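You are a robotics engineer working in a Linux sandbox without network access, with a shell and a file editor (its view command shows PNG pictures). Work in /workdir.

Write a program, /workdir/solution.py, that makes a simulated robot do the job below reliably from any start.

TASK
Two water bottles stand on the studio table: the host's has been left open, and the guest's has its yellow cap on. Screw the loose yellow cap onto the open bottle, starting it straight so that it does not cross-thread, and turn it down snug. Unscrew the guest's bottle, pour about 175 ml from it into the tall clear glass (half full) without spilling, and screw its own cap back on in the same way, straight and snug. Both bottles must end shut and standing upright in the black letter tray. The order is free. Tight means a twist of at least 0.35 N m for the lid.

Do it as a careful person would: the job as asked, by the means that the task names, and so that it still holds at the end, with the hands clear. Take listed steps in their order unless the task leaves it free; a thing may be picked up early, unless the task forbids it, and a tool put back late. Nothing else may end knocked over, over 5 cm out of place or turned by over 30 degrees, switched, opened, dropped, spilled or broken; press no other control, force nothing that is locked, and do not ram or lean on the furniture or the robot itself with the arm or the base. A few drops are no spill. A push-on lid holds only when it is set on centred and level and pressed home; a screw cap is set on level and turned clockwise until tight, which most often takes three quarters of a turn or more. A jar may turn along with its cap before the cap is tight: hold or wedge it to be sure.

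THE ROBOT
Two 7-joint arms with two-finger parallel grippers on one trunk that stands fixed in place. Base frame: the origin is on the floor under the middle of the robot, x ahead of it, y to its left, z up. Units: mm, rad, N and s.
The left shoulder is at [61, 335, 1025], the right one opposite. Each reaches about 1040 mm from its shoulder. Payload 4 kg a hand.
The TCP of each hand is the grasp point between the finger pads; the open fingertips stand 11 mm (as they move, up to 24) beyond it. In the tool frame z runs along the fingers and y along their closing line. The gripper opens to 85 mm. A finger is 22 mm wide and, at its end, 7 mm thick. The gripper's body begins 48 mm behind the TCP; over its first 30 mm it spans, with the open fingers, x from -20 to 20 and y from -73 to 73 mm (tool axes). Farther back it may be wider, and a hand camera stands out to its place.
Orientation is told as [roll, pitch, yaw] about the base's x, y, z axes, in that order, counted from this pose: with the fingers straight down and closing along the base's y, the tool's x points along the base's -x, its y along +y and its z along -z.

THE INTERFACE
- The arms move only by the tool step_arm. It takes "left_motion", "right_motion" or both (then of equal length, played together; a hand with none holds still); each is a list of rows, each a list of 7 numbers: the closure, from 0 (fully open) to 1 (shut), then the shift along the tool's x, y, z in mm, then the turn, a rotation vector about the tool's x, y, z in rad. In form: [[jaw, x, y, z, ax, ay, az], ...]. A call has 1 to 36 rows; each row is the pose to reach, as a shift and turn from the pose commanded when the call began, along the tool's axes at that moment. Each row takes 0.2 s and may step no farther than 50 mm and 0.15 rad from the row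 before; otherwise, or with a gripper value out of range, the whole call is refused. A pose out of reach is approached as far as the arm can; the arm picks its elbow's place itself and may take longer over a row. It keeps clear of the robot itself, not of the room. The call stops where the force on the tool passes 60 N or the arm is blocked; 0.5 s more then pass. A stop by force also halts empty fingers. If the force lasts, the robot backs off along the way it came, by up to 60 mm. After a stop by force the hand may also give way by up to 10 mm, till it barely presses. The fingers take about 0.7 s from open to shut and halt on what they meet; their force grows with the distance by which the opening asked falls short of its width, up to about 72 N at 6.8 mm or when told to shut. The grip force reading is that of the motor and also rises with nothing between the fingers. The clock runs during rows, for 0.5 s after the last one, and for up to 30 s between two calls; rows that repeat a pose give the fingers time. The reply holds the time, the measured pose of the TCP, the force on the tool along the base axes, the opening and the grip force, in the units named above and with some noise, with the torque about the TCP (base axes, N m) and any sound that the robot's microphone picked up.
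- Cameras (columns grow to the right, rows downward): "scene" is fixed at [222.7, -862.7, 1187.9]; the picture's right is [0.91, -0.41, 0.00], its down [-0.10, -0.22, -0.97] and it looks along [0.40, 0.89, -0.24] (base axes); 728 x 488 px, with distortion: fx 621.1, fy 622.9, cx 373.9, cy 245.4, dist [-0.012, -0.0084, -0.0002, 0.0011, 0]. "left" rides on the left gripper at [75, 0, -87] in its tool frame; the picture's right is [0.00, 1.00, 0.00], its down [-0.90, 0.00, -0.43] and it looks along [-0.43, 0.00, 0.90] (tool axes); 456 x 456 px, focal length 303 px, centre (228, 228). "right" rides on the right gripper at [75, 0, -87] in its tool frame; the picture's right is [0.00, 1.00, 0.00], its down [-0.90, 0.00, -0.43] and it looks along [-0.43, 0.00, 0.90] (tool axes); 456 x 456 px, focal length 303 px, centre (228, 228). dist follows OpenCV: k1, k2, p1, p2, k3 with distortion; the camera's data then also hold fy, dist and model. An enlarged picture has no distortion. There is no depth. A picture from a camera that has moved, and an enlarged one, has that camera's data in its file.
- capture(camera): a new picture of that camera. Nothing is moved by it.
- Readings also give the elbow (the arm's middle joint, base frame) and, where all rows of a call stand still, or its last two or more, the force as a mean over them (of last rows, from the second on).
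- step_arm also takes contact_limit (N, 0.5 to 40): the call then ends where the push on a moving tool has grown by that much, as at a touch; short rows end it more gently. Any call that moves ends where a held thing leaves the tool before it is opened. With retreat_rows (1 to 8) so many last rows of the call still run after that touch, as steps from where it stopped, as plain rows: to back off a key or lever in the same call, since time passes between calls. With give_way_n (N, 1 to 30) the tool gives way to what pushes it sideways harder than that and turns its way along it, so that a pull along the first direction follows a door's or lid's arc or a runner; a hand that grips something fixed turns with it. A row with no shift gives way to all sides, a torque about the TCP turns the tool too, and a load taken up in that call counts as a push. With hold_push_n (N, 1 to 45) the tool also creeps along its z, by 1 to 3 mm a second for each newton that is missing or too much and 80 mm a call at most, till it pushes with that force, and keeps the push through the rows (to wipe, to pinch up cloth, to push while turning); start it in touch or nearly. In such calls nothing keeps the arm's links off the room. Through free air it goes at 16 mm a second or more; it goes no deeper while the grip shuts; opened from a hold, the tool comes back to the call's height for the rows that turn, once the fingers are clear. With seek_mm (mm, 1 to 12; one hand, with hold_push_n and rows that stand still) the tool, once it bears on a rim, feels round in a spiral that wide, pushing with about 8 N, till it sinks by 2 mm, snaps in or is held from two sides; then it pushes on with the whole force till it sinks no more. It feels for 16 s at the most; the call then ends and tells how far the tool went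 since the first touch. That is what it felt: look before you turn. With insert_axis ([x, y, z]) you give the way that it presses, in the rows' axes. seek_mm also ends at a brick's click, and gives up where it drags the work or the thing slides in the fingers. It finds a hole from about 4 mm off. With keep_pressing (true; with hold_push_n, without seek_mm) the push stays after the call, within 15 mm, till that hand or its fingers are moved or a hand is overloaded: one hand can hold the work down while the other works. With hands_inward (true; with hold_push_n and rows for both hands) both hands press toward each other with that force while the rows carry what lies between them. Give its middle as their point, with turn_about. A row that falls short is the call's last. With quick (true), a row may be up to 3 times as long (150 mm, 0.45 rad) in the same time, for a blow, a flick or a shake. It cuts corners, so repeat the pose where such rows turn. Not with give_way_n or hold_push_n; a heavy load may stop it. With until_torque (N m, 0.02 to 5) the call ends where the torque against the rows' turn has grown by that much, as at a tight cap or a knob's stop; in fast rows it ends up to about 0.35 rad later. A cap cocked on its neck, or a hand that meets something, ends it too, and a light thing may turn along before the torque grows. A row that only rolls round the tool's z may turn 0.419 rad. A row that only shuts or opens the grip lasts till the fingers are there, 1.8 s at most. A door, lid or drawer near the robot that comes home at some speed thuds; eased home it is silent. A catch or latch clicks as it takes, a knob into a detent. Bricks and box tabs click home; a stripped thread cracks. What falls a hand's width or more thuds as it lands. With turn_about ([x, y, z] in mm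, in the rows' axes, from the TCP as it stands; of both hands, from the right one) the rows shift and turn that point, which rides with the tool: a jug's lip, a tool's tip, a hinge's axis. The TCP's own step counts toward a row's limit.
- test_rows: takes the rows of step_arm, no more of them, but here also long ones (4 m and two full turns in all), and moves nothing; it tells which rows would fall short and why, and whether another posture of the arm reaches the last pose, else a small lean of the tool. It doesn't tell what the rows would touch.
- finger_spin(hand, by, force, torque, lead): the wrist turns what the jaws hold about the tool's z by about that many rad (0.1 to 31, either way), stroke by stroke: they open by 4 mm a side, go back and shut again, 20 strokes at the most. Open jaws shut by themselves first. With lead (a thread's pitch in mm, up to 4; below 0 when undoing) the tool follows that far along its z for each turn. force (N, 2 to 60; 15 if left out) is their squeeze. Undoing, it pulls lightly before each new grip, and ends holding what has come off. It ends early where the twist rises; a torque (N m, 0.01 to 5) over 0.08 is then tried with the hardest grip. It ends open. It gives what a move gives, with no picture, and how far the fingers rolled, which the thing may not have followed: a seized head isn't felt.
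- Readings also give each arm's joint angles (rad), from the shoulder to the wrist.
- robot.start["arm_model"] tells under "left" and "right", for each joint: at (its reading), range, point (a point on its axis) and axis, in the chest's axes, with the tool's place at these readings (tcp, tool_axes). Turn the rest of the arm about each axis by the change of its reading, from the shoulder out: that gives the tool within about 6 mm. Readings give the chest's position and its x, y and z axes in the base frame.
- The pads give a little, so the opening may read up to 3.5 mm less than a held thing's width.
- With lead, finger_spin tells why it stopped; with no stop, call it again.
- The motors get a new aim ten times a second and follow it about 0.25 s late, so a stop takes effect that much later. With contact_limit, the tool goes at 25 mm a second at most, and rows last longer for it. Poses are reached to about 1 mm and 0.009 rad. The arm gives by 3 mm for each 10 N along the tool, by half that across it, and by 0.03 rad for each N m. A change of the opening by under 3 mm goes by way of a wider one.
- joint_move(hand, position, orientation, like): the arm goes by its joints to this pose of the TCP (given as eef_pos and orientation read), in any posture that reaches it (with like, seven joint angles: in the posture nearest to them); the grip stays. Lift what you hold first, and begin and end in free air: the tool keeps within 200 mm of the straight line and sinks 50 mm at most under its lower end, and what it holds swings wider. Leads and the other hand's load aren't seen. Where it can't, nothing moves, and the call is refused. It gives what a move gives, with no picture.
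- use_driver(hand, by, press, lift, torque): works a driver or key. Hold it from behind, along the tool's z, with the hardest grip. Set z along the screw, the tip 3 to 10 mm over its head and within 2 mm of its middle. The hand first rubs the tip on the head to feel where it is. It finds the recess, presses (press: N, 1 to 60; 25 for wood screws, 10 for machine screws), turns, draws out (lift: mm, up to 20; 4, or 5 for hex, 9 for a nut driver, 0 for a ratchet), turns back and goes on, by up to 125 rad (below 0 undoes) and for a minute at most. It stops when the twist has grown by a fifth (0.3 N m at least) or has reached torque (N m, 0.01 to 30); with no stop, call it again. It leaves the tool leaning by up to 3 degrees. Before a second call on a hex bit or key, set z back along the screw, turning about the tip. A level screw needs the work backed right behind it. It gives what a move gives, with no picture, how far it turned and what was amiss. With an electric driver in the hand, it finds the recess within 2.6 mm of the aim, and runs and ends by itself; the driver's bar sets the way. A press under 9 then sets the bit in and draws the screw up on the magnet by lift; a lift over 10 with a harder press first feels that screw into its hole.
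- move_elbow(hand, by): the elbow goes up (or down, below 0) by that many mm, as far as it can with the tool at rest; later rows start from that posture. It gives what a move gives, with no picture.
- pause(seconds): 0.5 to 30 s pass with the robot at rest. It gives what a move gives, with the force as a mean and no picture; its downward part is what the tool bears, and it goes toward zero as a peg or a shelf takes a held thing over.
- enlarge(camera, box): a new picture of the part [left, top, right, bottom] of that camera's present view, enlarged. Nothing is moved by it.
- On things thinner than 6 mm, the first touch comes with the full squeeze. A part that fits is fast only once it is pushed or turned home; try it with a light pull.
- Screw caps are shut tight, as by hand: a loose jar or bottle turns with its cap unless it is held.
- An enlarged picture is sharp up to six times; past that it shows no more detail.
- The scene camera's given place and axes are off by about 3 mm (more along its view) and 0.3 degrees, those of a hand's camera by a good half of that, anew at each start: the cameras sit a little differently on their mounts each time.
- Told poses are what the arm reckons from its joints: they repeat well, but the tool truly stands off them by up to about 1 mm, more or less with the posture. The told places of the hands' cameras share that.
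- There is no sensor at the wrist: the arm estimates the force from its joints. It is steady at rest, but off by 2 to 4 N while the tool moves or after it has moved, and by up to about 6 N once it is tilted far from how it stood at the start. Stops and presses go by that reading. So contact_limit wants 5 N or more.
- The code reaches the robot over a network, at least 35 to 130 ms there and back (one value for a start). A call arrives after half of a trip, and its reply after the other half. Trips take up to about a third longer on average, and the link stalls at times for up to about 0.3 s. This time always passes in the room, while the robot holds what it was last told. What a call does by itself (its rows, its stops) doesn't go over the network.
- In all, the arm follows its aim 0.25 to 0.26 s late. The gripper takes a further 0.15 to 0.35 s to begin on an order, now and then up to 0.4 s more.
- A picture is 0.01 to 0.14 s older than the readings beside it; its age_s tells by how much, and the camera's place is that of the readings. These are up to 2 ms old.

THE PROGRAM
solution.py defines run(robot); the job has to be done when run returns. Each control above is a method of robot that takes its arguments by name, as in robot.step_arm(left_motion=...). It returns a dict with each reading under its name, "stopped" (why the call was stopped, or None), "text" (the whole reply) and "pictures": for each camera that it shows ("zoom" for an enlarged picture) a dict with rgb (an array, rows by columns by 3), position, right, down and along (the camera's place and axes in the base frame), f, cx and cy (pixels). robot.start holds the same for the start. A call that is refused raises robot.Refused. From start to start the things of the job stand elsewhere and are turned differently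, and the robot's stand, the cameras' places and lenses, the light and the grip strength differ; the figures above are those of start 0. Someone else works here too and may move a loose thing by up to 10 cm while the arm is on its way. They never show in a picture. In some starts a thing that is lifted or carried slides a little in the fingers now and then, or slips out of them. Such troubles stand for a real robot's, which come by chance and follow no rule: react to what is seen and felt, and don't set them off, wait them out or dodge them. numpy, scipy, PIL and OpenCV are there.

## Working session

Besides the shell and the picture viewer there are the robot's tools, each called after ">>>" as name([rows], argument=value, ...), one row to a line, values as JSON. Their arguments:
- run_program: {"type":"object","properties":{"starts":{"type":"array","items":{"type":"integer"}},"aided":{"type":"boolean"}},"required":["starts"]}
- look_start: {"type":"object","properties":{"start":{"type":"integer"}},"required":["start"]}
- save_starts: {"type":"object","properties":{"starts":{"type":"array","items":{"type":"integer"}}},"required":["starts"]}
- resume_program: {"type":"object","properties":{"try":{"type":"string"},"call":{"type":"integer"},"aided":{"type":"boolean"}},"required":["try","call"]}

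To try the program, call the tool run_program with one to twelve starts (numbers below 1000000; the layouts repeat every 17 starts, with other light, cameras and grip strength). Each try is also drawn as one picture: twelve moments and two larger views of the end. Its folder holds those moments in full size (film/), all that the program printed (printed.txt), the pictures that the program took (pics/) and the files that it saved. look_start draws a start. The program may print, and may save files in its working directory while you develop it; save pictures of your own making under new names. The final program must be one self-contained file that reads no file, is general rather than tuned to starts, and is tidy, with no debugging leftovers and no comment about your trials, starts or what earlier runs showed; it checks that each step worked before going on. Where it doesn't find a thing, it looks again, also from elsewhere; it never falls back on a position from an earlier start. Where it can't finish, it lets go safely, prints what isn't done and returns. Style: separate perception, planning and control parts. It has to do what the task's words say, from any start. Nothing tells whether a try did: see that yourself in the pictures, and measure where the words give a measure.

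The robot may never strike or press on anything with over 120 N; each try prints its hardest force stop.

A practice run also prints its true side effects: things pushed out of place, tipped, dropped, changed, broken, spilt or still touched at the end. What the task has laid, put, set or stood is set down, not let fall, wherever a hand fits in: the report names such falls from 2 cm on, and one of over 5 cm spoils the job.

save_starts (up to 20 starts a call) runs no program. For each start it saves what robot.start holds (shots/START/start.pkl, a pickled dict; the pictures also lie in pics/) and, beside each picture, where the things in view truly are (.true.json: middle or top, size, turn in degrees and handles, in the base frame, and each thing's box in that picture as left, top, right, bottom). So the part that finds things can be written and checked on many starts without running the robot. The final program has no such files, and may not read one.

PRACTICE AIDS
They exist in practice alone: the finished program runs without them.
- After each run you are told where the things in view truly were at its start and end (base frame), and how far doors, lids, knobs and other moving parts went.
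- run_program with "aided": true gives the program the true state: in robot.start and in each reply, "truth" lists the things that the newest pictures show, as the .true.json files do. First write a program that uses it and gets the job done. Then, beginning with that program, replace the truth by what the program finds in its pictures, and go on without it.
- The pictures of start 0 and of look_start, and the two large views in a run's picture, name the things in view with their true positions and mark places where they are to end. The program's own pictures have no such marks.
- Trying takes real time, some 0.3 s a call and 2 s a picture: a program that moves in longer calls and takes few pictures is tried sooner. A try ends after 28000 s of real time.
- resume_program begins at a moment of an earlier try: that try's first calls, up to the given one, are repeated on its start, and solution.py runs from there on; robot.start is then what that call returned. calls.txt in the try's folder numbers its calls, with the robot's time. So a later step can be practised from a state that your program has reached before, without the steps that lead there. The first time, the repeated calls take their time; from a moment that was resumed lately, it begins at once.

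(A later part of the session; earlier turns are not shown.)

```bash
cd /workdir; sed -n 1050,1480p solution.py
```

```text
        """Move to a pose beside or round a thing, where nothing should be met."""
        if self.feel(position, frame, 5, 9) and self.feel(position, frame, 2, 9):
            raise Trouble(f"the {self.side} hand met something on its way in")

    def roll_poses(self, angle, step, rise=0.0):
        """Poses that turn the hand anticlockwise, seen from above, about what it holds."""
        position, frame = self.position, self.frame
        pivot = self.load_foot if self.load else position
        turns = np.linspace(0, angle, int(abs(angle) / step) + 2)[1:]
        return [(pivot + turn(UP, a) @ (position - pivot) + rise * a * UP, turn(UP, a) @ frame)
                for a in turns]

    def withdraw(self):
        """Rise clear of everything, first opening and backing off if nothing is held."""
        if not self.load and self.sideways and self.position[2] < SAFE_HEIGHT - 20:
            self.release(OPEN)
            self.go(self.position - STAND_OFF * heading(self.yaw))
        elif not self.load and self.jaw > LOOSE_ON_CAP:
            self.release(LOOSE_ON_CAP)
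        if self.position[2] < SAFE_HEIGHT - 5:
            straight = at_height(self.position, SAFE_HEIGHT), self.frame
            self.go(*(straight if self.sideways else overhead(self.side, *straight)))

    # Gripping

    def set_jaw(self, jaw):
        if jaw != self.jaw:
            self.jaw = jaw
            self.play([(self.position, self.frame)])

    def release(self, jaw):
        self.load = None
        self.set_jaw(jaw)

    def take(self, thing, jaw):
        """Grip a thing that stands upright between the fingers."""
        self.set_jaw(jaw)
        self.pause(0.5)
        width, (least, most) = self.read("grip_width"), BODY_WIDTHS if self.sideways else CAP_WIDTHS
        if not least < width < most or self.read("grip_force") < 12:
            raise Trouble(f"the {self.side} hand did not get hold of the {thing.name}")
        foot, thing.lost = self.frame.T @ (thing.foot - self.position) * BETWEEN_PADS, False
        self.load = Load(thing, self.sideways, self.yaw, foot, self.frame.T @ upright(self.yaw))

    @property
    def load_foot(self):
        return self.position + self.frame @ self.load.foot

    @property
    def load_axis(self):
        return self.frame @ self.load.axes[:, 2]

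    def sight_load(self):
        """How far the held thing's yellow part looks off its known place; a bottle's body gives."""
        load, width = self.load, self.read("grip_width")
        squash = min(1.0, width / (2 * BOTTLE_RADIUS - 1)) if load.by_body else 1.0
        known = load.foot + load.misfit
        view = self.eye.close_in_hand(known + shape_middle(load.shape) * load.axes[:, 2], 64)
        seen = view and fit_held(view, load.shape, known, load.axes * [1, squash, 1])
        if seen is None:
            load.thing.lost = True
            raise Trouble(f"the {load.thing.name} is not to be seen in the {self.side} hand")
        return seen - known

    def learn_load(self):
        """See where a cap sits in the fingers, or how a bottle looks before it is lifted."""
        load, shift = self.load, self.sight_load()
        real = shift * BETWEEN_PADS * (load.shape is CAP)
        load.foot, load.misfit = load.foot + real, shift - real

    def check_load(self):
        """Look at the held thing and note how it has slid; returns whether it has."""
        load = self.load
        shift = self.sight_load() * BETWEEN_PADS
        doubt = 0.7 if load.shape is CAP else (3.0, 3.0, 6.0 if load.by_body else 3.0)
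        if np.linalg.norm(shift / doubt) < 1:
            return False
        print(f"The {load.thing.name} has slid by {np.linalg.norm(shift):.1f} mm.")
        load.follow(shift)
        return True

    # Carrying

    def pose_for(self, foot, yaw):
        """The pose that puts the held thing upright with its foot at `foot`."""
        frame = upright(yaw) @ self.load.axes.T
        return foot - frame @ self.load.foot, frame

    def carry(self, corners, yaw=None):
        """Take the held thing's foot along a line with corners, turning to `yaw` on the way."""
        points, start = trace([self.load_foot, *corners], 1), self.yaw
        change = 0.0 if yaw is None else wrap(yaw - start)
        if self.load_axis[2] < np.cos(deg(2)):
            self.go(*self.pose_for(points[0], start))
        self.follow([self.pose_for(points[round(share * (len(points) - 1))], start + share * change)
                     for share in ease(max(len(points) / 22, abs(change) / 0.1))])

    def fly(self, stages):
        for foot, yaw in stages:
            self.carry([foot], yaw)

    def set_down(self, foot):
        """Lower the held thing until it stands at `foot`."""
        self.carry([foot + 25 * UP])
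        self.check_load()
        self.carry([foot + 7 * UP])
        for _ in range(3):
            touched = self.feel(*self.pose_for(foot - 9 * UP, self.yaw))
            if touched and self.load_foot[2] < foot[2] + 5:
                self.load.thing.foot = at_height(self.load_foot, foot[2])
                return
        raise Trouble(f"the {self.load.thing.name} did not come to stand")

    def feel_down(self, floor):
        """Lower the held thing by touch alone, however it may hang, and let go of it."""
        goal = self.position + (floor - 9 - self.load_foot[2]) * UP
        if self.feel(goal, step=3):
            self.feel(goal, step=1)
        if self.load_foot[2] > floor + 45:
            raise Trouble(f"something is in the way of the {self.load.thing.name}")
        self.load.thing.foot = at_height(self.load_foot, floor)
        self.release(OPEN if self.sideways else ROUND_CAP)

    # Loose caps

    def grip_cap(self, cap):
        """Grip a cap that lies flat close under the open fingers."""
        self.creep(cap.foot + CAP_GRIP * UP, top_frame(self.yaw))
        self.take(cap, ON_CAP)

    def comes_free(self):
        """Raise the held cap a little; returns whether nothing has held it back."""
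        return not self.feel(self.position + 14 * UP, limit=8)

    def raise_cap(self):
        if not self.comes_free():
            self.release(ROUND_CAP)
            raise Trouble(f"the cap in the {self.side} hand is caught on something")

    def lay_cap(self, place, yaw):
        """Lay the held cap down; the fingers stay round it."""
        self.withdraw()
        self.swing(at_height(place, SAFE_HEIGHT), top_frame(yaw))
        self.carry([place + 25 * UP])
        self.feel_down(place[2])

    def move_cap(self, cap, place, yaw):
        self.grip_cap(cap)
        cap.lost = True
        self.raise_cap()
        self.lay_cap(place, yaw)

    def topple(self, cap, way):
        """Push a cap over that stands on its edge close under the fingers."""
        height = (FINGERTIP + CAP_RADIUS + 7) * UP
        self.set_jaw(SHUT)
        self.go(cap.foot - 26 * way + height + 20 * UP)
        self.creep(cap.foot - 26 * way + height, self.frame)
        self.feel(cap.foot + 3 * way + height, step=2)
        self.go(self.position + 30 * UP)
        cap.foot = cap.foot + 20 * way

    def roll_over(self, place):
        """Turn a cap over that lies between the open fingers: onto its edge, then flat again."""
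        yaw = self.yaw
        for start, end in ((CAP_HEIGHT / 2, CAP_RADIUS), (CAP_RADIUS, CAP_HEIGHT / 2)):
            lying, raised, pressed = (quarter_turn(place + height * UP, yaw, end < start)
                                      for height in (start, 32, end - 7))
            self.go(lying[0][0] + 4 * UP, lying[0][1])
            self.creep(*lying[0])
            self.set_jaw(ON_CAP)
            self.go(*raised[0])
            self.follow(raised[1:])
            if not self.feel(*pressed[-1]):
                raise Trouble("the cap did not come down on the table")
            self.set_jaw(LOOSE_ON_CAP)
            self.follow(quarter_turn(place + (end + 5) * UP, yaw, end < start)[:5:-1])


SURVEY_AREA = ((250.0, -650.0), (880.0, 720.0))
THREAD_LEAD = 4.0 / (2 * np.pi)
HALF_ROLL = 2.6     # how far the right wrist rolls to either side
SNUG, TIGHT_ENOUGH = 0.56, 0.42     # N m: the twist aimed at, and the least that is accepted
CLEAR_GLASS, FAINT_GLASS = 0.45, 0.3    # least scores; it is faint with water in it, or half hidden
ATTEMPTS = 10


class Job:
    """What is known of the table, and the steps of the job."""

    def __init__(self, robot):
        readings = dict(robot.start)
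        self.mishaps = (Trouble, robot.Refused)
        self.left, self.right = (Hand(robot, side, readings) for side in ("left", "right"))
        self.host = Thing("host's bottle", OPEN_NECK)
        self.guest = Thing("guest's bottle", SHUT_NECK)
        self.caps = {self.host: Thing("host's cap", CAP), self.guest: Thing("guest's cap", CAP)}
        self.tray = self.glass = self.cap_place = None
        self.glass_score = CLEAR_GLASS
        self.served = self.calibrated = False
        self.snug = {self.guest}

    # Finding things

    def floor_at(self, point):
        return TRAY_FLOOR if self.tray and self.tray.contains(point) else TABLE

    def obstacles(self, *apart_from):
        standing = [b.foot for b in (self.host, self.guest) if b not in apart_from]
        return [foot for foot in (*standing, self.glass) if foot is not None]

    def in_tray(self, bottle):
        return self.tray.contains(bottle.foot, BOTTLE_RADIUS + 5)

    def rest(self, hand):
        pose = rest_pose(hand.side, self.tray)
        if np.linalg.norm(hand.position - pose[0]) > 10:
            hand.withdraw()
            hand.swing(*pose)

    def measure(self, hand, thing, place, is_new=False):
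        """Note a thing's exact place if a hand sees it at about `place`; returns whether so."""
        place = at_height(place, self.floor_at(place))
        if thing.shape is CAP and thing.lost:
            # In the black tray nothing else is yellow, so a part of the outline will do there.
            least_support = 0.4 if self.tray.contains(place) else 0.7
            foot, thing.axis = hand.eye.measure_fallen_cap(place, least_support) or (None, None)
        else:
            foot = hand.eye.measure(thing.shape, place, check_top=is_new)
        if foot is not None:
            thing.foot = at_height(foot, self.floor_at(foot))
        return foot is not None

    def spot(self, hand, thing, view=None):
        """Whether a hand sees a thing from where it is; it looks at the last place first."""
        if thing.foot is not None and self.measure(hand, thing, thing.foot):
            return True
        others = [b.foot for b in (self.host, self.guest) if b is not thing and b.foot is not None]
        places = yellow_candidates(view or hand.eye.wide(), thing.shape, others)
        if thing.foot is not None:
            places.sort(key=lambda place: gap(place, thing.foot))
        return any(self.measure(hand, thing, place, is_new=True) for place in places[:3])

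    def look_round(self, thing):
        """Take both hands from lookout to lookout until one of them sees a thing."""
        self.put_back()
        hands = (self.left, self.right) if thing.foot[1] > 0 else (self.right, self.left)
        for hand in hands:
            self.rest(hand)
        for hand in hands:
            for pose in lookouts(hand.side):
                hand.swing(*pose)
                if self.spot(hand, thing):
                    self.rest(hand)
                    return
            self.rest(hand)
        raise Trouble(f"the {thing.name} is nowhere to be seen")

    def home_in(self, hand, thing, pose_over):
        """Bring a hand over a thing until a look from there finds it where it was expected."""
        for _ in range(5):
            expected = thing.foot
            hand.swing(*pose_over(expected))
            if not self.spot(hand, thing):
                self.look_round(thing)
            elif gap(thing.foot, expected) < 12:
                return
            print(f"The {thing.name} is {gap(thing.foot, expected):.0f} mm from where it was.")
        raise Trouble(f"the {thing.name} does not stay in its place")

    def survey(self):
        """Find the bottles, the loose cap, the tray and the glass."""
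        things, views = (self.host, self.guest, self.caps[self.host]), []
        for index in range(len(lookouts("left"))):
            for hand in (self.left, self.right):
                (hand.go if index else hand.swing)(*lookouts(hand.side)[index])
                views.append(hand.eye.wide())
                for thing in things:
                    if thing.foot is None:
                        self.spot(hand, thing, views[-1])
            if index == 0:
                continue
            if self.tray is None:
                self.tray = locate_tray(views, *SURVEY_AREA, deg(np.arange(-45, 45.1, 1.5)))
            found = self.tray and all(thing.foot is not None for thing in things)
            if found and self.pick_glass(views):
                self.cap_place = self.caps[self.host].foot
                return
        raise Trouble("not everything that the job needs is in sight")

    def look_at_glass(self, place, poses):
        """Let the empty left hand look at what may be the glass; returns whether it is."""
        for position, frame in poses:
            if position[1] < 100:
                self.rest(self.right)
            self.left.swing(position, frame)
            feet = self.left.eye.glass_feet([place], 25, self.glass_score)
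            if not feet:
                return False
        self.glass = feet[0]
        return True

    def pick_glass(self, views):
        """Look closely at what is most like the glass in some views; returns whether it is found.

        It has to show at a slant too, because from straight above a mug draws the same circles.
        """
        bottles = [self.host.foot, self.guest.foot]
        places = [foot for _, foot in glass_candidates(views, *SURVEY_AREA, 1.5)
                  if room([foot], 0, bottles) > 20 and not self.tray.contains(foot)
                  and slack("left", glass_look_poses(foot)) > 0.05]
        feet = self.left.eye.glass_feet(places[:15], 12, FAINT_GLASS)
        return any(self.look_at_glass(foot, glass_look_poses(foot)) for foot in feet[:3])

    def find_glass(self):
        """Make sure of the glass's place with the empty left hand."""
        if self.look_at_glass(self.glass, glass_look_poses(self.glass)[1:]):
            return
        views = []
        for pose in lookouts("left"):
            self.left.swing(*pose)
            views.append(self.left.eye.wide())
            if len(views) > 1 and self.pick_glass(views):
                return
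        raise Trouble("the glass is nowhere to be seen")

    def check_tray(self):
        """Let the resting right hand look at the tray again; returns whether it has been moved."""
        old = self.tray
        tray = locate_tray([self.right.eye.wide()], old.centre[:2] - 350, old.centre[:2] + 350,
                           old.yaw + deg(np.arange(-30, 30.1, 1.5)))
        if tray and (gap(tray.centre, old.centre) > 12 or abs(tray.yaw - old.yaw) > deg(4)):
            print("The tray has been moved.")
            self.tray = tray
        return self.tray is not old

    # Holding and carrying bottles

    def hold(self, bottle):
        """Grip a standing bottle's body with the left hand."""
        hand = self.left
        hand.release(OPEN)
        self.home_in(hand, bottle,
                     lambda foot: hold_poses(foot, plan_hold(foot, self.obstacles(bottle)))[0])
        hand.go(*hold_poses(bottle.foot, hand.yaw)[1])
        self.close_on(bottle)

    def close_on(self, bottle):
        """Centre the open left hand on the bottle that stands before or in it, and grip."""
        hand = self.left
        if not self.measure(hand, bottle, bottle.foot):
            raise Trouble(f"the {bottle.name} is not in front of the left hand")
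        hand.creep(*hold_poses(bottle.foot, hand.yaw)[2])
        hand.take(bottle, ON_BODY)
        hand.learn_load()

    def regrip(self, bottle):
        """Let a bottle that has just been set down find its own upright, and hold it again."""
        self.left.release(ROUND_BODY)
        self.left.pause(0.7)
        self.close_on(bottle)

    def hold_by_cap(self, bottle):
        """Grip a shut bottle's cap from above with the left hand."""
        hand, height = self.left, CAP_SEAT + CAP_GRIP - 2
        hand.release(ROUND_CAP)
        self.home_in(hand, bottle, lambda foot: (at_height(foot, SAFE_HEIGHT - 20), top_frame(0)))
        hand.go(bottle.foot + (height + 35) * UP, top_frame(0))
        if not self.measure(hand, bottle, bottle.foot):
            raise Trouble(f"the {bottle.name} is not under the left hand")
        hand.creep(bottle.foot + height * UP, top_frame(0))
        hand.take(bottle, HARD_ON_CAP)
        hand.learn_load()

    def lift(self, bottle):
        """Raise the held bottle a little and see that it has come along."""
        hand = self.left
        hand.carry([at_height(hand.load_foot, LOW_CARRY)])
        hand.check_load()
        if hand.load.has_slid(14 if hand.load.by_body else 6):
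            raise Trouble(f"the {bottle.name} is sliding out of the left hand")

    def carry_over(self, foot, yaw):
        """Bring the lifted bottle over a place, round or above whatever stands in the way."""
        hand, bottle = self.left, self.left.load.thing
        here, obstacles = hand.load_foot, self.obstacles(bottle)
        if here[2] > POUR_CARRY - 20:
            bottles = [place for place in obstacles if place is not self.glass]
            hand.fly(plan_flight((here, hand.yaw), (at_height(foot, POUR_CARRY), yaw), bottles))
            return
        route = plan_route(here, foot, (hand.yaw, yaw), self.tray, obstacles, hand.load.by_body)
        if abs(route[0][2] - here[2]) > 10:
            hand.carry(route[:1])
        hand.carry(route[1:], yaw)

    def put_in_tray(self, bottle):
        """Carry the lifted bottle to a place in the tray where both hands can work on it."""
        hand, wish = self.left, (50, -100) if bottle is self.host else (0, 60)
        fallen = [cap.foot for cap in self.caps.values() if cap.lost]
        for _ in range(3):
            foot, yaw = plan_spot(self.tray, wish, self.obstacles(bottle), fallen)
            self.carry_over(foot, yaw if hand.load.by_body else hand.yaw)
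            if not self.check_tray():
                hand.set_down(foot)
                return
        raise Trouble("the tray does not stay in its place")

    def hold_in_tray(self, bottle):
        """End with the bottle standing in the tray and the left hand round it."""
        hand = self.left
        if hand.load:
            return
        self.rest(self.right)
        self.check_tray()
        if bottle.lost:
            self.look_round(bottle)
        by_cap = top_slack("left", bottle.foot, (980, SAFE_HEIGHT - 20)) > 0.1
        if not self.in_tray(bottle) and bottle.shape is SHUT_NECK and by_cap:
            self.find_glass()
            self.hold_by_cap(bottle)
            self.lift(bottle)
            self.put_in_tray(bottle)
            hand.release(ROUND_CAP)
            hand.withdraw()
        if bottle is self.guest:
            self.find_glass()
        self.hold(bottle)
        if not self.in_tray(bottle):
            self.lift(bottle)
            self.put_in_tray(bottle)
            self.regrip(bottle)
```

```bash
cd /workdir; sed -n 1480,1885p solution.py
```

```text
            self.regrip(bottle)

    def put_back(self):
        """Stand what the left hand holds where it last stood, and let go."""
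        hand = self.left
        if hand.load:
            foot = hand.load.thing.foot
            if gap(hand.load_foot, foot) > 25:
                self.carry_over(foot, hand.load.yaw)
            hand.feel_down(foot[2])
        hand.withdraw()

    # Caps

    def sight_neck(self, bottle):
        """Where a bottle's foot seems to be when the right hand looks at its neck from above."""
        foot = self.right.eye.measure(bottle.shape, bottle.foot)
        if foot is None:
            raise Trouble(f"the neck of the {bottle.name} cannot be made out")
        return foot

    def measure_neck(self, bottle):
        """Note where a bottle stands; a squeezed neck looks farther off than it is."""
        foot, floor = self.sight_neck(bottle), bottle.foot[2]
        sight = foot + shape_middle(bottle.shape) * UP - self.right.eye.position
        bottle.foot = at_height(foot + sight * max(floor - foot[2], 0) / sight[2], floor)

    def calibrate(self, bottle):
        """Find where the right camera sits, from two looks at a neck with the wrist rolled."""
        hand = self.right
        first, first_frame = self.sight_neck(bottle), hand.frame
        hand.follow(hand.roll_poses(-HALF_ROLL, 0.14))
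        second = self.sight_neck(bottle)
        error = np.linalg.solve((first_frame - hand.frame)[:2, :2], (first - second)[:2])
        if np.linalg.norm(error) > 6:
            raise Trouble(f"two looks at the {bottle.name} do not agree")
        hand.eye.place -= [*error, bottle.foot[2] - (first[2] + second[2]) / 2]
        self.calibrated = True

    def come_over(self, hand, cap):
        """Bring an open hand close above a lying cap and measure the cap from there."""
        def pose_over(foot):
            yaw = plan_cap_pick(hand.side, foot, self.tray, self.obstacles())
            return overhead(hand.side, foot, top_frame(yaw))

        hand.release(ROUND_CAP)
        self.home_in(hand, cap, pose_over)
        hand.go(cap.foot + (CAP_GRIP + 45) * UP, top_frame(hand.yaw))
        if not self.measure(hand, cap, cap.foot):
            raise Trouble(f"the {cap.name} is not under the {hand.side} hand")

    def put_cap_aside(self):
        """Lay a cap that the right hand still holds where the loose cap lay."""
        hand, place = self.right, self.cap_place
        if hand.load:
            hand.lay_cap(place, plan_cap_pick(hand.side, place, self.tray, self.obstacles()))
            hand.withdraw()

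    def make_room(self, hand, cap):
        """Move the bottle away that keeps a hand from a fallen cap, if one does."""
        bottle = min((self.host, self.guest), key=lambda bottle: gap(bottle.foot, cap.foot))
        cost, _ = min(cap_pick_options(hand.side, cap.foot, self.tray, self.obstacles()))
        if cost == np.inf and gap(bottle.foot, cap.foot) < 115:
            self.hold(bottle)
            self.lift(bottle)
            self.put_in_tray(bottle)
            self.put_back()
            self.rest(self.left)

    def retrieve(self, cap):
        """Find a fallen cap and get it to lie upright, with the right hand close above it."""
        self.put_back()
        for _ in range(5):
            self.rest(self.left)
            self.rest(self.right)
            if not self.spot(self.right, cap):
                self.look_round(cap)
            hand = self.right if top_slack("right", cap.foot, [TABLE + 100]) > 0.1 else self.left
            self.make_room(hand, cap)
            self.come_over(hand, cap)
            if abs(cap.axis[2]) < 0.5:
                hand.topple(cap, plan_topple(cap.foot, cap.axis, self.tray, self.obstacles()))
            elif hand is self.left:
                hand.move_cap(cap, *plan_handover(self.tray, self.obstacles()))
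            elif cap.axis[2] < 0:
                hand.move_cap(cap, *plan_turn_over(self.cap_place, self.tray, self.obstacles()))
                hand.roll_over(cap.foot)
            else:
                return
        raise Trouble(f"the {cap.name} will not lie upright")

    def pick_cap(self, cap):
        """Pick a lying cap up with the right hand."""
        hand = self.right
        if cap.lost:
            self.retrieve(cap)
        else:
            self.come_over(hand, cap)
            self.cap_place = cap.foot
        hand.grip_cap(cap)
        hand.learn_load()
        hand.raise_cap()
        hand.check_load()
        if hand.load.has_slid(4):
            hand.feel_down(cap.foot[2])
            raise Trouble(f"the {cap.name} was sliding out of the right hand")
        hand.withdraw()

    def fetch_cap(self, bottle):
        """Get the held bottle's cap into the right hand, from its neck or from where it lies."""
        hand = self.right
        yaw = bearing(SHOULDERS["right"], bottle.foot) - HALF_ROLL * self.calibrated
        hand.release(ROUND_CAP)
        hand.swing(bottle.foot + (CAP_SEAT + CAP_GRIP + HOVER) * UP, top_frame(yaw))
        self.left.release(ROUND_BODY)
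        askew = bottle not in self.snug and hand.eye.sees_cap_on(bottle.foot)
        if not self.calibrated:
            self.calibrate(bottle)
        if not askew:
            self.measure_neck(bottle)
        self.left.take(bottle, ON_BODY)
        if askew or bottle in self.snug:
            self.unscrew(bottle)
        if askew:
            self.put_cap_aside()
        if not hand.load:
            hand.withdraw()
            self.pick_cap(self.caps[bottle])

    def grip_on_neck(self, bottle, roll, jaw):
        """Roll the opened right hand round the cap on a neck, and grip it level and centred."""
        hand, cap = self.right, self.caps[bottle]
        cap.foot = at_height(bottle.foot, hand.load_foot[2])
        hand.release(LOOSE_ON_CAP)
        hand.go(cap.foot + CAP_GRIP * UP, top_frame(hand.yaw))
        if roll:
            hand.follow(hand.roll_poses(roll, 0.14))
        hand.take(cap, jaw)

    def unscrew(self, bottle):
        """Take the cap off the held bottle with the right hand, which hovers over it."""
        hand, cap = self.right, self.caps[bottle]
        frame, cap.foot = top_frame(hand.yaw), bottle.foot + CAP_SEAT * UP
        hand.go(cap.foot + (CAP_GRIP + 20) * UP, frame)
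        hand.creep(cap.foot + CAP_GRIP * UP, frame)
        hand.take(cap, HARD_ON_CAP)
        self.snug.discard(bottle)
        bottle.shape = OPEN_NECK
        for _ in range(3):
            hand.follow(hand.roll_poses(0.4, 0.05, THREAD_LEAD))
            hand.follow(hand.roll_poses(2 * HALF_ROLL - 0.4, 0.14, THREAD_LEAD + 0.2))
            if hand.comes_free():
                break
            self.grip_on_neck(bottle, -2 * HALF_ROLL, HARD_ON_CAP)
        else:
            raise Trouble(f"the cap does not come off the {bottle.name}")
        hand.withdraw()
        hand.learn_load()

    def lower_cap(self, bottle):
        """Lower the held cap onto the neck under it; returns whether it has gone over the mouth."""
        hand = self.right
        goal = hand.pose_for(bottle.foot + (CAP_SEAT - 3) * UP, hand.yaw)
        return any(hand.feel(*goal, step=1.0) and self.cap_is_on(bottle) for _ in range(2))

    def cap_is_on(self, bottle):
        return self.right.load_foot[2] < bottle.foot[2] + CAP_SEAT + 7

    def seat_cap(self, bottle):
        """Set the held cap level and centred on the neck, while the left hand gives it play."""
        hand, yaw = self.right, bearing(SHOULDERS["right"], bottle.foot) + HALF_ROLL
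        hand.swing(at_height(bottle.foot, SAFE_HEIGHT), top_frame(yaw))
        hand.go(*hand.pose_for(bottle.foot + (CAP_SEAT + HOVER) * UP, yaw))
        self.left.release(ROUND_BODY)
        self.measure_neck(bottle)
        hand.check_load()
        above = bottle.foot + (MOUTH_HEIGHT + 4) * UP
        hand.go(*hand.pose_for(above + 12 * UP, yaw))
        hand.check_load()
        hand.go_exactly(*hand.pose_for(above, yaw))
        on = self.lower_cap(bottle)
        self.left.take(bottle, ON_BODY)
        if not on:
            hand.play([(hand.position, hand.frame)] * 3, hold_push_n=8, seek_mm=4)
            if not self.cap_is_on(bottle):
                hand.load.thing.lost = True
                raise Trouble(f"the cap does not go onto the {bottle.name}")
        if hand.load.has_slid(1.5):
            self.grip_on_neck(bottle, 0.0, ON_CAP)

    def run_down(self, bottle):
        """Turn the seated cap clockwise to the end of its thread; returns by how much."""
        hand, turned = self.right, 0.0
        for _ in range(3):
            for angle, step in ((4.1, 0.14), (1.2, 0.04)):
                start = hand.yaw
                stopped = hand.play(hand.roll_poses(-angle, step), hold_push_n=6, until_torque=0.45)
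                turned += (start - hand.yaw + 0.3) % (2 * np.pi) - 0.3
                if stopped:
                    return turned
            self.grip_on_neck(bottle, 2 * HALF_ROLL, ON_CAP)
        raise Trouble(f"the cap does not take the thread of the {bottle.name}")

    def tighten(self, bottle, idle):
        """Turn the cap on in small steps until it is snug; `idle` is the moment with no twist."""
        hand = self.right
        hand.pause(0.5)
        idle = (idle + hand.read("moment")[2]) / 2
        for needed in np.linspace(SNUG, TIGHT_ENOUGH, 20):
            hand.play(hand.roll_poses(-0.014, 0.03))
            hand.pause(0.5)
            twist = hand.read("moment")[2] - idle
            if twist > needed:
                return twist
        raise Trouble(f"the cap of the {bottle.name} does not get snug")

    def open_up(self, bottle):
        """End with the open bottle in the tray and in the left hand, and its cap in the right."""
        hand = self.right
        if hand.load and (hand.load.thing is not self.caps[bottle] or hand.load.thing.lost):
            self.put_cap_aside()
        self.hold_in_tray(bottle)
        if not hand.load:
            self.fetch_cap(bottle)
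            self.hold_in_tray(bottle)

    def shut(self, bottle):
        """End with the bottle in the tray under its own cap, snug, and the hands off it."""
        hand = self.right
        self.open_up(bottle)
        self.seat_cap(bottle)
        idle = hand.read("moment")[2]
        degrees = np.degrees(self.run_down(bottle))
        if degrees < 200:
            raise Trouble(f"the cap of the {bottle.name} jams after {degrees:.0f} degrees")
        twist = self.tighten(bottle, idle)
        hand.release(LOOSE_ON_CAP)
        hand.go(bottle.foot + (CAP_SEAT + CAP_GRIP + HOVER) * UP)
        self.left.release(OPEN)
        if hand.eye.measure(SHUT_NECK, bottle.foot, check_top=True) is None:
            raise Trouble(f"the cap of the {bottle.name} does not look straight")
        print(f"The {bottle.name} is shut: {degrees:.0f} degrees, {twist:.2f} N m.")
        bottle.shape = SHUT_NECK
        self.snug.add(bottle)
        self.rest(hand)
        self.left.withdraw()

    # Pouring

    def watch_glass(self):
        """Let the right hand look at the glass; returns whether it is still in its place."""
        eye, near = self.right.eye, self.glass
        feet = eye.glass_feet([near], 25, self.glass_score)
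        if not feet:
            peaks = glass_candidates([eye.wide()], near[:2] - 130, near[:2] + 130, 1.5)[:8]
            feet = eye.glass_feet([place for _, place in peaks], 12, self.glass_score)
        if not feet:
            raise Trouble("the glass is out of sight")
        if gap(feet[0], near) < 14:
            return True
        print("The glass has been moved.")
        self.glass = feet[0]
        return False

    def bring_to_glass(self, bottle):
        """Hold the open bottle upright beside the glass's rim; returns the hand's heading."""
        hand = self.left
        self.right.swing(*glass_watch_pose(self.glass, bottle.foot, self.tray))
        self.lift(bottle)
        hand.carry([at_height(hand.load_foot, POUR_CARRY)])
        for _ in range(5):
            stages = plan_pour(hand.load, self.glass, (hand.load_foot, hand.yaw), [self.host.foot])
            hand.fly(stages)
            if not hand.check_load() and self.watch_glass():
                return stages[-1][1]
        raise Trouble("the bottle and the glass do not stay in their places")

    def tilt(self, yaw, end, step):
        """Turn the held bottle over the glass to a tilt, by at most `step` a row."""
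        hand = self.left
        start = np.arctan2(hand.load_axis @ heading(yaw + np.pi / 2), hand.load_axis[2])
        hand.go(*pour_pose(hand.load, self.glass, yaw, start))
        hand.follow([pour_pose(hand.load, self.glass, yaw, angle)
                     for angle in np.linspace(start, end, int(abs(end - start) / step) + 2)[1:]])

    def fill_glass(self, yaw):
        """Pour most of the water, see how high it stands, and top it up."""
        eye = self.right.eye
        before = eye.close_on_glass(self.glass)
        score, glass = locate_glass(before, self.glass, 20)
        if score < self.glass_score or gap(glass, self.glass) > 16:
            raise Trouble("the glass is not under the bottle")
        self.tilt(yaw, tilt_for(GLASS_FLOOR) - deg(3), deg(1))
        self.glass_score, lag = FAINT_GLASS, 0.0
        for goal in (POUR_LEVEL - 40, POUR_LEVEL - 16, POUR_LEVEL, POUR_LEVEL, POUR_LEVEL):
            tilt = tilt_for(goal + lag)
            self.left.check_load()
            self.tilt(yaw, tilt, deg(0.25))
            self.left.pause(5.0)
            expected = level_at(tilt) - lag
            seen = water_level(before, eye.close_on_glass(self.glass), glass, expected)
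            level = seen or expected
            lag = level_at(tilt) - level
            if level > POUR_LEVEL - 2.5:
                self.served, volume = True, (level - GLASS_FLOOR) * ML_PER_MM
                print(f"The glass holds about {volume:.0f} ml, judged by",
                      "its water line." if seen else "the bottle's tilt alone.")
                return
        raise Trouble("the glass does not fill")

    def pour(self, bottle):
        """Pour from the open, held bottle and stand it in the tray again."""
        hand = self.left
        yaw = self.bring_to_glass(bottle)
        try:
            self.tilt(yaw, READY_TILT, deg(3))
            self.fill_glass(yaw)
        finally:
            if hand.load:
                self.tilt(yaw, READY_TILT, deg(3))
                hand.pause(1.5)
                self.tilt(yaw, 0.0, deg(3))
        self.rest(self.right)
        hand.check_load()
        if self.check_tray():
            self.put_in_tray(bottle)
        else:
            self.carry_over(bottle.foot, hand.load.yaw)
            hand.set_down(bottle.foot)
        self.regrip(bottle)

    # The job

    def cap_host(self):
        if self.host not in self.snug:
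            self.shut(self.host)

    def serve_guest(self):
        if not self.served:
            self.open_up(self.guest)
            self.regrip(self.guest)
            self.pour(self.guest)

    def cap_guest(self):
        if self.guest not in self.snug:
            self.shut(self.guest)

    def tidy(self):
        """See that both bottles still stand in the tray, and bring back one that does not."""
        self.put_back()
        self.rest(self.left)
        self.rest(self.right)
        self.check_tray()
        for bottle in (self.host, self.guest):
            if not self.spot(self.right, bottle):
                self.look_round(bottle)
            if not self.in_tray(bottle):
                self.hold_in_tray(bottle)
                self.put_back()
                self.rest(self.left)

    def recover(self):
        """Bring both hands to where any step can begin; a cap that is free stays in the hand."""
        hand = self.right
        if hand.load and hand.position[2] < SAFE_HEIGHT - 20 and not hand.comes_free():
            hand.release(LOOSE_ON_CAP)
        hand.withdraw()
        if self.tray:
            self.rest(hand)
            self.put_back()

    def persist(self, step):
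        """Do a step, beginning it anew when something goes wrong; returns whether it got done."""
        for _ in range(ATTEMPTS):
            try:
                step()
                return True
            except self.mishaps as mishap:
                print(f"Trouble: {mishap}.")
            for _ in range(3):
                try:
                    self.recover()
                    break
                except self.mishaps as mishap:
                    print(f"Trouble: {mishap}.")
        return False

    def left_undone(self):
        undone = [] if self.served else ["the glass is not poured"]
        for bottle in (self.host, self.guest):
            if bottle not in self.snug:
                undone.append(f"the {bottle.name} has not been shut snug")
            if self.tray is None or bottle.foot is None or not self.in_tray(bottle):
                undone.append(f"the {bottle.name} is not in the tray")
        return undone


def run(robot):
    job = Job(robot)
    checked = job.persist(job.survey)
    if checked:
        for step in (job.cap_host, job.serve_guest, job.cap_guest, job.put_cap_aside):
            job.persist(step)
        checked = job.persist(job.tidy)
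    undone = job.left_undone() + ["the bottles could not be checked"] * (not checked)
    print("Not done: " + "; ".join(undone) + "." if undone else "The job is done.")
```

```bash
cd /workdir; ls runs/026_start3011; ls runs/026_start3011/pics | grep png | tr '\n' ' '; echo; wc -l runs/026_start3011/calls.txt; cut -c1-170 runs/026_start3011/calls.txt | sed -n 95,200p; cat dev/mont.py
```

```text
calls.txt
film
film.png
pics
printed.txt
solution.py
000_left.png 000_right.png 000_scene.png 001_left.png 002_right.png 005_left.png 007_zoom.png 008_zoom.png 009_zoom.png 010_zoom.png 011_zoom.png 014_right.png 016_zoom.png 018_left.png 021_right.png 024_zoom.png 025_zoom.png 026_zoom.png 027_zoom.png 028_zoom.png 029_zoom.png 030_zoom.png 031_zoom.png 032_zoom.png 033_zoom.png 037_zoom.png 040_zoom.png 043_right.png 047_zoom.png 050_zoom.png 055_zoom.png 057_zoom.png 060_right.png 062_zoom.png 068_zoom.png 073_zoom.png 079_zoom.png 080_zoom.png 084_zoom.png 085_zoom.png 092_zoom.png 095_zoom.png 100_zoom.png 102_zoom.png 110_zoom.png 111_zoom.png 113_zoom.png 138_zoom.png 145_right.png 149_zoom.png 153_zoom.png 156_zoom.png 161_zoom.png 163_zoom.png 166_right.png 169_zoom.png 176_zoom.png 181_zoom.png 184_zoom.png 189_zoom.png 195_zoom.png 207_zoom.png 210_zoom.png 214_zoom.png 218_zoom.png 225_right.png 229_zoom.png 232_zoom.png 233_left.png 234_zoom.png 237_zoom.png 240_zoom.png 245_zoom.png 248_zoom.png 252_zoom.png 255_zoom.png 260_zoom.png 262_zoom.png 265_zoom.png 268_zoom.png 274_zoom.png 275_zoom.png 279_zoom.png 280_zoom.png 285_zoom.png 292_zoom.png 293_right.png 298_zoom.png 303_zoom.png 307_zoom.png 315_zoom.png 316_zoom.png 318_zoom.png 345_zoom.png 351_right.png 353_zoom.png 354_zoom.png 
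314 runs/026_start3011/calls.txt
95 146.3 s step_arm
96 146.3 s enlarge
97 147.3 s step_arm
98 148.1 s step_arm
99 148.9 s step_arm
100 152.8 s step_arm
101 155.1 s step_arm
102 156.1 s pause
103 162.7 s step_arm
104 167.4 s step_arm
105 168.5 s pause
106 169.3 s step_arm
107 170.4 s pause
108 171.2 s step_arm
109 172.3 s pause
110 173.1 s step_arm
111 174.2 s pause
112 174.9 s step_arm
113 176.0 s pause
114 177.2 s step_arm
115 178.5 s step_arm
116 179.7 s step_arm
117 180.8 s pause
118 180.9 s enlarge
119 182.1 s step_arm
120 192.4 s joint_move
121 193.6 s step_arm
122 195.9 s step_arm
123 196.0 s capture
124 203.0 s joint_move
125 204.1 s pause
126 204.2 s enlarge
127 205.6 s step_arm
128 209.3 s joint_move
129 210.3 s pause
130 210.4 s enlarge
131 211.8 s step_arm
132 212.9 s pause
133 212.9 s enlarge
134 215.4 s step_arm
135 217.1 s step_arm
136 218.2 s pause
137 218.2 s enlarge
138 220.7 s step_arm
139 220.8 s enlarge
140 222.6 s step_arm
141 226.5 s step_arm
142 226.6 s capture
143 229.8 s step_arm
144 229.9 s enlarge
145 231.3 s step_arm
146 233.5 s step_arm
147 234.7 s step_arm
148 236.3 s step_arm
149 239.9 s joint_move
150 241.0 s pause
151 241.1 s enlarge
152 242.5 s step_arm
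153 250.3 s joint_move
154 251.4 s pause
155 251.5 s enlarge
156 253.9 s step_arm
157 255.0 s pause
158 255.1 s enlarge
159 259.1 s step_arm
160 260.5 s step_arm
161 261.6 s pause
162 261.7 s enlarge
163 263.1 s step_arm
164 275.3 s joint_move
165 276.5 s step_arm
166 277.6 s pause
167 277.7 s enlarge
168 279.3 s step_arm
169 280.4 s pause
170 281.3 s step_arm
171 282.7 s step_arm
172 284.6 s step_arm
173 285.7 s pause
174 288.0 s step_arm
175 295.6 s step_arm
176 298.2 s step_arm
177 300.2 s step_arm
178 300.3 s enlarge
179 301.8 s step_arm
180 303.1 s pause
181 303.1 s enlarge
182 304.1 s step_arm
183 305.4 s step_arm
184 306.5 s pause
185 306.6 s enlarge
186 313.2 s joint_move
187 314.6 s step_arm
188 314.6 s enlarge
189 318.6 s joint_move
190 319.8 s step_arm
191 321.2 s step_arm
192 322.6 s step_arm
193 323.9 s step_arm
194 325.9 s step_arm
195 326.0 s capture
196 335.9 s joint_move
197 337.0 s pause
198 337.1 s enlarge
199 344.3 s joint_move
200 345.3 s pause
import sys,cv2,numpy as np
def mont(files,cols=3,h=456,out='/tmp/m.png',label=True):
    ims=[]
    for f in files:
        i=cv2.imread(f) if isinstance(f,str) else f
        s=h/i.shape[0]; i=cv2.resize(i,None,fx=s,fy=s,interpolation=cv2.INTER_AREA if s<1 else cv2.INTER_CUBIC)
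        if label and isinstance(f,str): cv2.putText(i,f.split('/')[-1][:-4],(4,14),0,0.45,(0,255,0),1)
        ims.append(i)
    rows=[np.hstack(ims[k:k+cols]) for k in range(0,len(ims),cols)]
    W=max(r.shape[1] for r in rows)
    cv2.imwrite(out,np.vstack([np.pad(r,((0,0),(0,W-r.shape[1]),(0,0))) for r in rows]))
if __name__=='__main__':
    mont(sys.argv[3:],int(sys.argv[1]),int(sys.argv[2]))
```

```bash
cd /workdir; P=runs/026_start3011/pics; python3 dev/mont.py 4 380 $P/210_zoom.png $P/214_zoom.png $P/218_zoom.png $P/225_right.png $P/229_zoom.png $P/232_zoom.png $P/233_left.png $P/234_zoom.png $P/237_zoom.png $P/240_zoom.png $P/245_zoom.png $P/248_zoom.png
```

```text
(no output)
```

View /tmp/m.png

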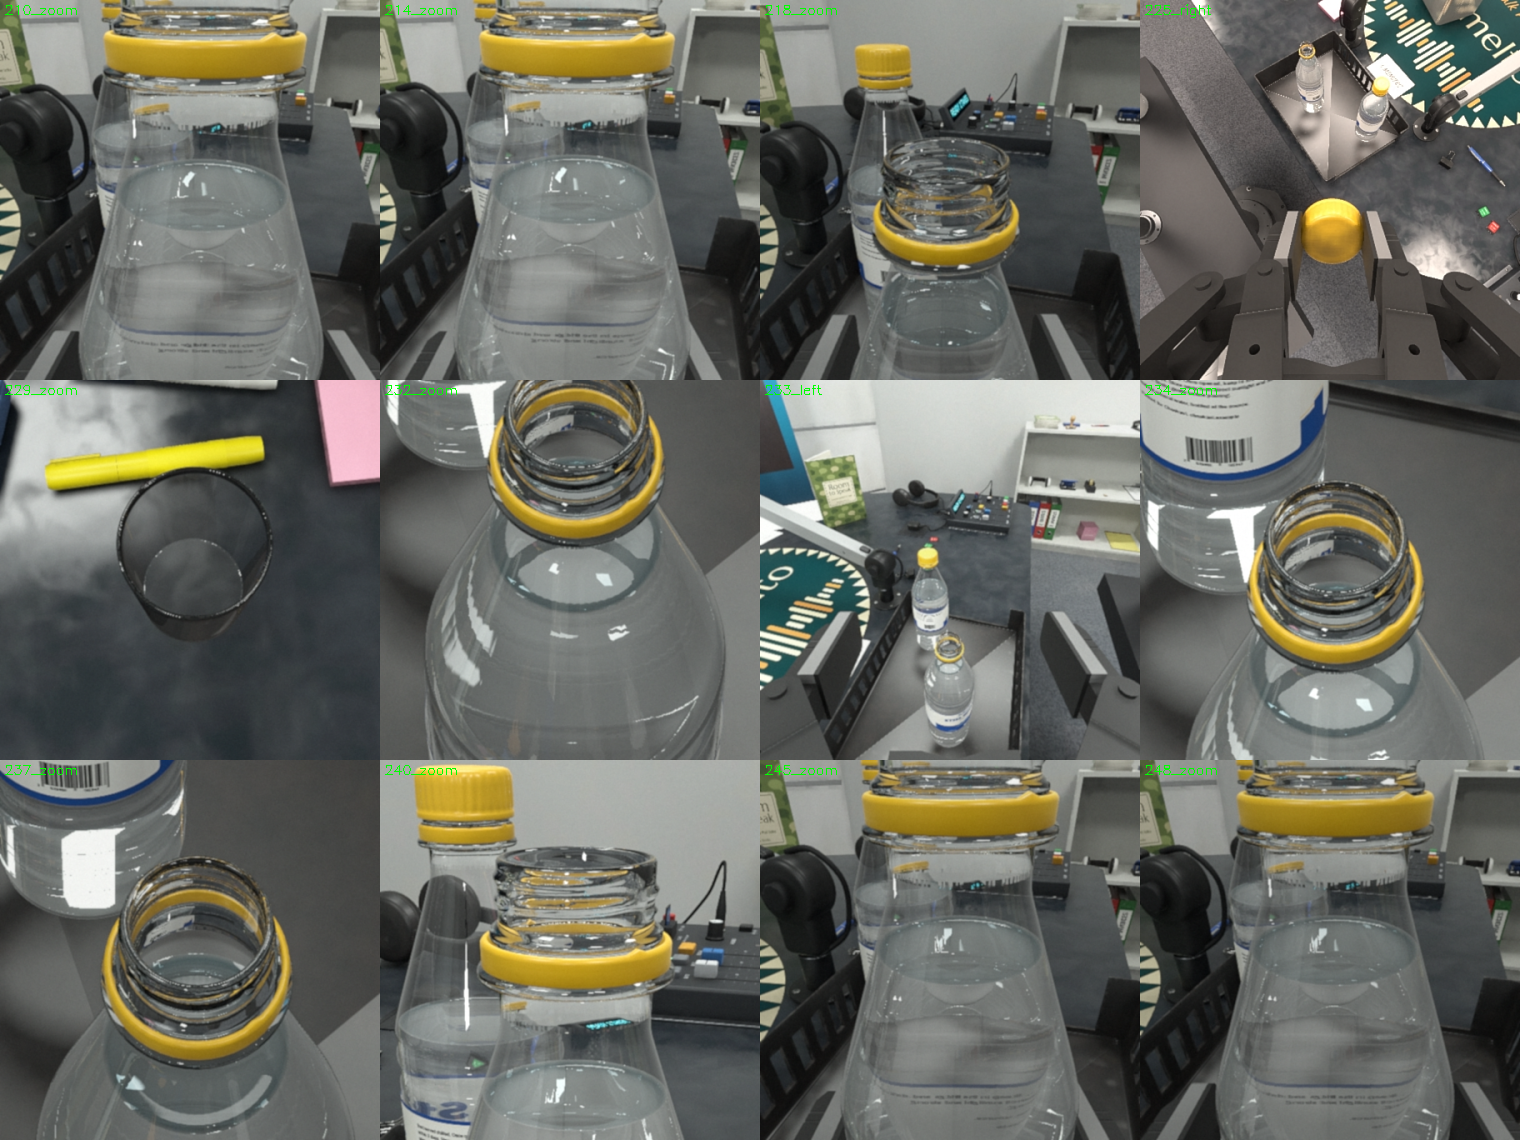

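```bash
cd /workdir; cat runs/026_start3011/pics/218_zoom.json; echo; ls dev; P=runs/026_start3007/pics; ls $P | grep png | tr '\n' ' '; echo; ls runs/026_start3010/pics | grep png | tr '\n' ' '; echo;  ls runs/026_start3008/pics | grep png | tr '\n' ' '
```

```text
{"position": [475.6, 119.4, 992.2], "right": [-0.966, -0.2587, 0.001], "down": [-0.157, 0.583, -0.7972], "along": [0.2055, -0.7702, -0.6038], "f": 429.2, "cx": 219.5, "cy": 322.9, "age_s": 0.05}
__pycache__
build.py
data.py
devtail.py
e1.py
e2.py
e3.py
e4.py
ed.py
exp_fall.py
exp_glass.py
exp_level.py
exp_lift.py
kin.py
lg.sh
lib.py
mk.sh
mont.py
pics.py
reach.py
rp.py
sl.py
survey_prog.py
t_a.py
t_b.py
t_cal.py
t_cal2.py
t_cal3.py
t_dbg.py
t_fit.py
t_g5.py
t_g6.py
t_g7.py
t_g8.py
t_glass.py
t_glass2.py
t_h10.py
t_h11.py
t_h7.py
t_h8.py
t_h9.py
t_held.py
t_hollow.py
t_inhand.py
t_inhand2.py
t_lev2.py
t_lev3.py
t_lev4.py
t_lev5.py
t_level.py
t_mount.py
t_mount2.py
t_mount3.py
t_plan.py
t_plan2.py
t_plan3.py
t_tight.py
t_turn.py
t_yellow.py
verify.py
verify_truth.py
000_left.png 000_right.png 000_scene.png 001_left.png 002_right.png 005_left.png 007_zoom.png 008_zoom.png 009_zoom.png 010_zoom.png 011_zoom.png 014_right.png 016_zoom.png 018_left.png 021_right.png 024_zoom.png 025_zoom.png 026_zoom.png 027_zoom.png 028_zoom.png 029_zoom.png 030_zoom.png 031_zoom.png 032_zoom.png 033_zoom.png 034_zoom.png 038_zoom.png 041_zoom.png 044_right.png 048_zoom.png 051_zoom.png 056_zoom.png 059_zoom.png 061_right.png 064_zoom.png 070_zoom.png 075_zoom.png 081_zoom.png 082_zoom.png 086_zoom.png 087_zoom.png 095_zoom.png 098_zoom.png 103_zoom.png 105_zoom.png 113_zoom.png 114_zoom.png 116_zoom.png 138_zoom.png 145_right.png 149_zoom.png 153_zoom.png 156_zoom.png 161_zoom.png 163_zoom.png 169_right.png 172_zoom.png 176_zoom.png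 179_zoom.png 183_zoom.png 185_zoom.png 190_right.png 193_zoom.png 197_zoom.png 200_zoom.png 204_zoom.png 206_zoom.png 210_right.png 212_zoom.png 220_zoom.png 224_zoom.png 227_zoom.png 232_zoom.png 238_zoom.png 250_zoom.png 253_zoom.png 257_zoom.png 261_zoom.png 265_zoom.png 267_zoom.png 270_zoom.png 274_zoom.png 279_zoom.png 280_zoom.png 285_zoom.png 286_zoom.png 290_zoom.png 298_zoom.png 299_right.png 303_zoom.png 308_zoom.png 313_zoom.png 320_zoom.png 321_zoom.png 323_zoom.png 349_zoom.png 356_right.png 358_zoom.png 359_zoom.png 
000_left.png 000_right.png 000_scene.png 001_left.png 002_right.png 005_left.png 007_zoom.png 008_zoom.png 009_zoom.png 010_zoom.png 013_right.png 015_zoom.png 017_left.png 020_right.png 023_zoom.png 024_zoom.png 025_zoom.png 026_zoom.png 027_zoom.png 028_zoom.png 029_zoom.png 030_zoom.png 031_zoom.png 035_zoom.png 038_zoom.png 041_right.png 045_zoom.png 048_zoom.png 053_zoom.png 056_zoom.png 059_right.png 061_zoom.png 068_zoom.png 073_zoom.png 080_zoom.png 081_zoom.png 085_zoom.png 086_zoom.png 094_zoom.png 097_zoom.png 102_zoom.png 104_zoom.png 112_zoom.png 113_zoom.png 115_zoom.png 135_zoom.png 141_right.png 145_zoom.png 149_zoom.png 152_zoom.png 157_zoom.png 159_zoom.png 163_right.png 165_zoom.png 173_zoom.png 177_zoom.png 181_zoom.png 185_zoom.png 191_zoom.png 203_zoom.png 206_zoom.png 210_zoom.png 214_zoom.png 218_zoom.png 220_zoom.png 224_zoom.png 227_zoom.png 233_zoom.png 234_zoom.png 238_zoom.png 239_zoom.png 244_zoom.png 251_zoom.png 252_right.png 258_zoom.png 264_zoom.png 268_zoom.png 276_zoom.png 277_zoom.png 279_zoom.png 307_zoom.png 314_right.png 316_zoom.png 317_zoom.png 
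000_left.png 000_right.png 000_scene.png 001_left.png 002_right.png 005_left.png 007_zoom.png 008_zoom.png 009_zoom.png 010_zoom.png 013_right.png 015_zoom.png 017_left.png 020_right.png 023_zoom.png 024_zoom.png 025_zoom.png 026_zoom.png 027_zoom.png 028_zoom.png 029_zoom.png 030_zoom.png 034_zoom.png 038_zoom.png 041_right.png 045_zoom.png 048_zoom.png 053_zoom.png 056_zoom.png 058_right.png 061_zoom.png 067_zoom.png 071_zoom.png 078_zoom.png 079_zoom.png 083_zoom.png 084_zoom.png 091_zoom.png 094_zoom.png 099_zoom.png 101_zoom.png 109_zoom.png 110_zoom.png 112_zoom.png 142_zoom.png 148_right.png 152_zoom.png 156_zoom.png 159_zoom.png 164_zoom.png 166_zoom.png 169_right.png 172_zoom.png 180_zoom.png 184_zoom.png 188_zoom.png 192_zoom.png 198_zoom.png 210_zoom.png 213_zoom.png 217_zoom.png 221_zoom.png 228_right.png 232_zoom.png 235_zoom.png 238_zoom.png 243_zoom.png 246_zoom.png 250_zoom.png 253_zoom.png 258_zoom.png 260_zoom.png 263_zoom.png 266_zoom.png 272_zoom.png 273_zoom.png 277_zoom.png 278_zoom.png 283_zoom.png 290_zoom.png 291_right.png 296_zoom.png 301_zoom.png 305_zoom.png 313_zoom.png 314_zoom.png 316_zoom.png 339_zoom.png 346_right.png 348_zoom.png 349_zoom.png 
```

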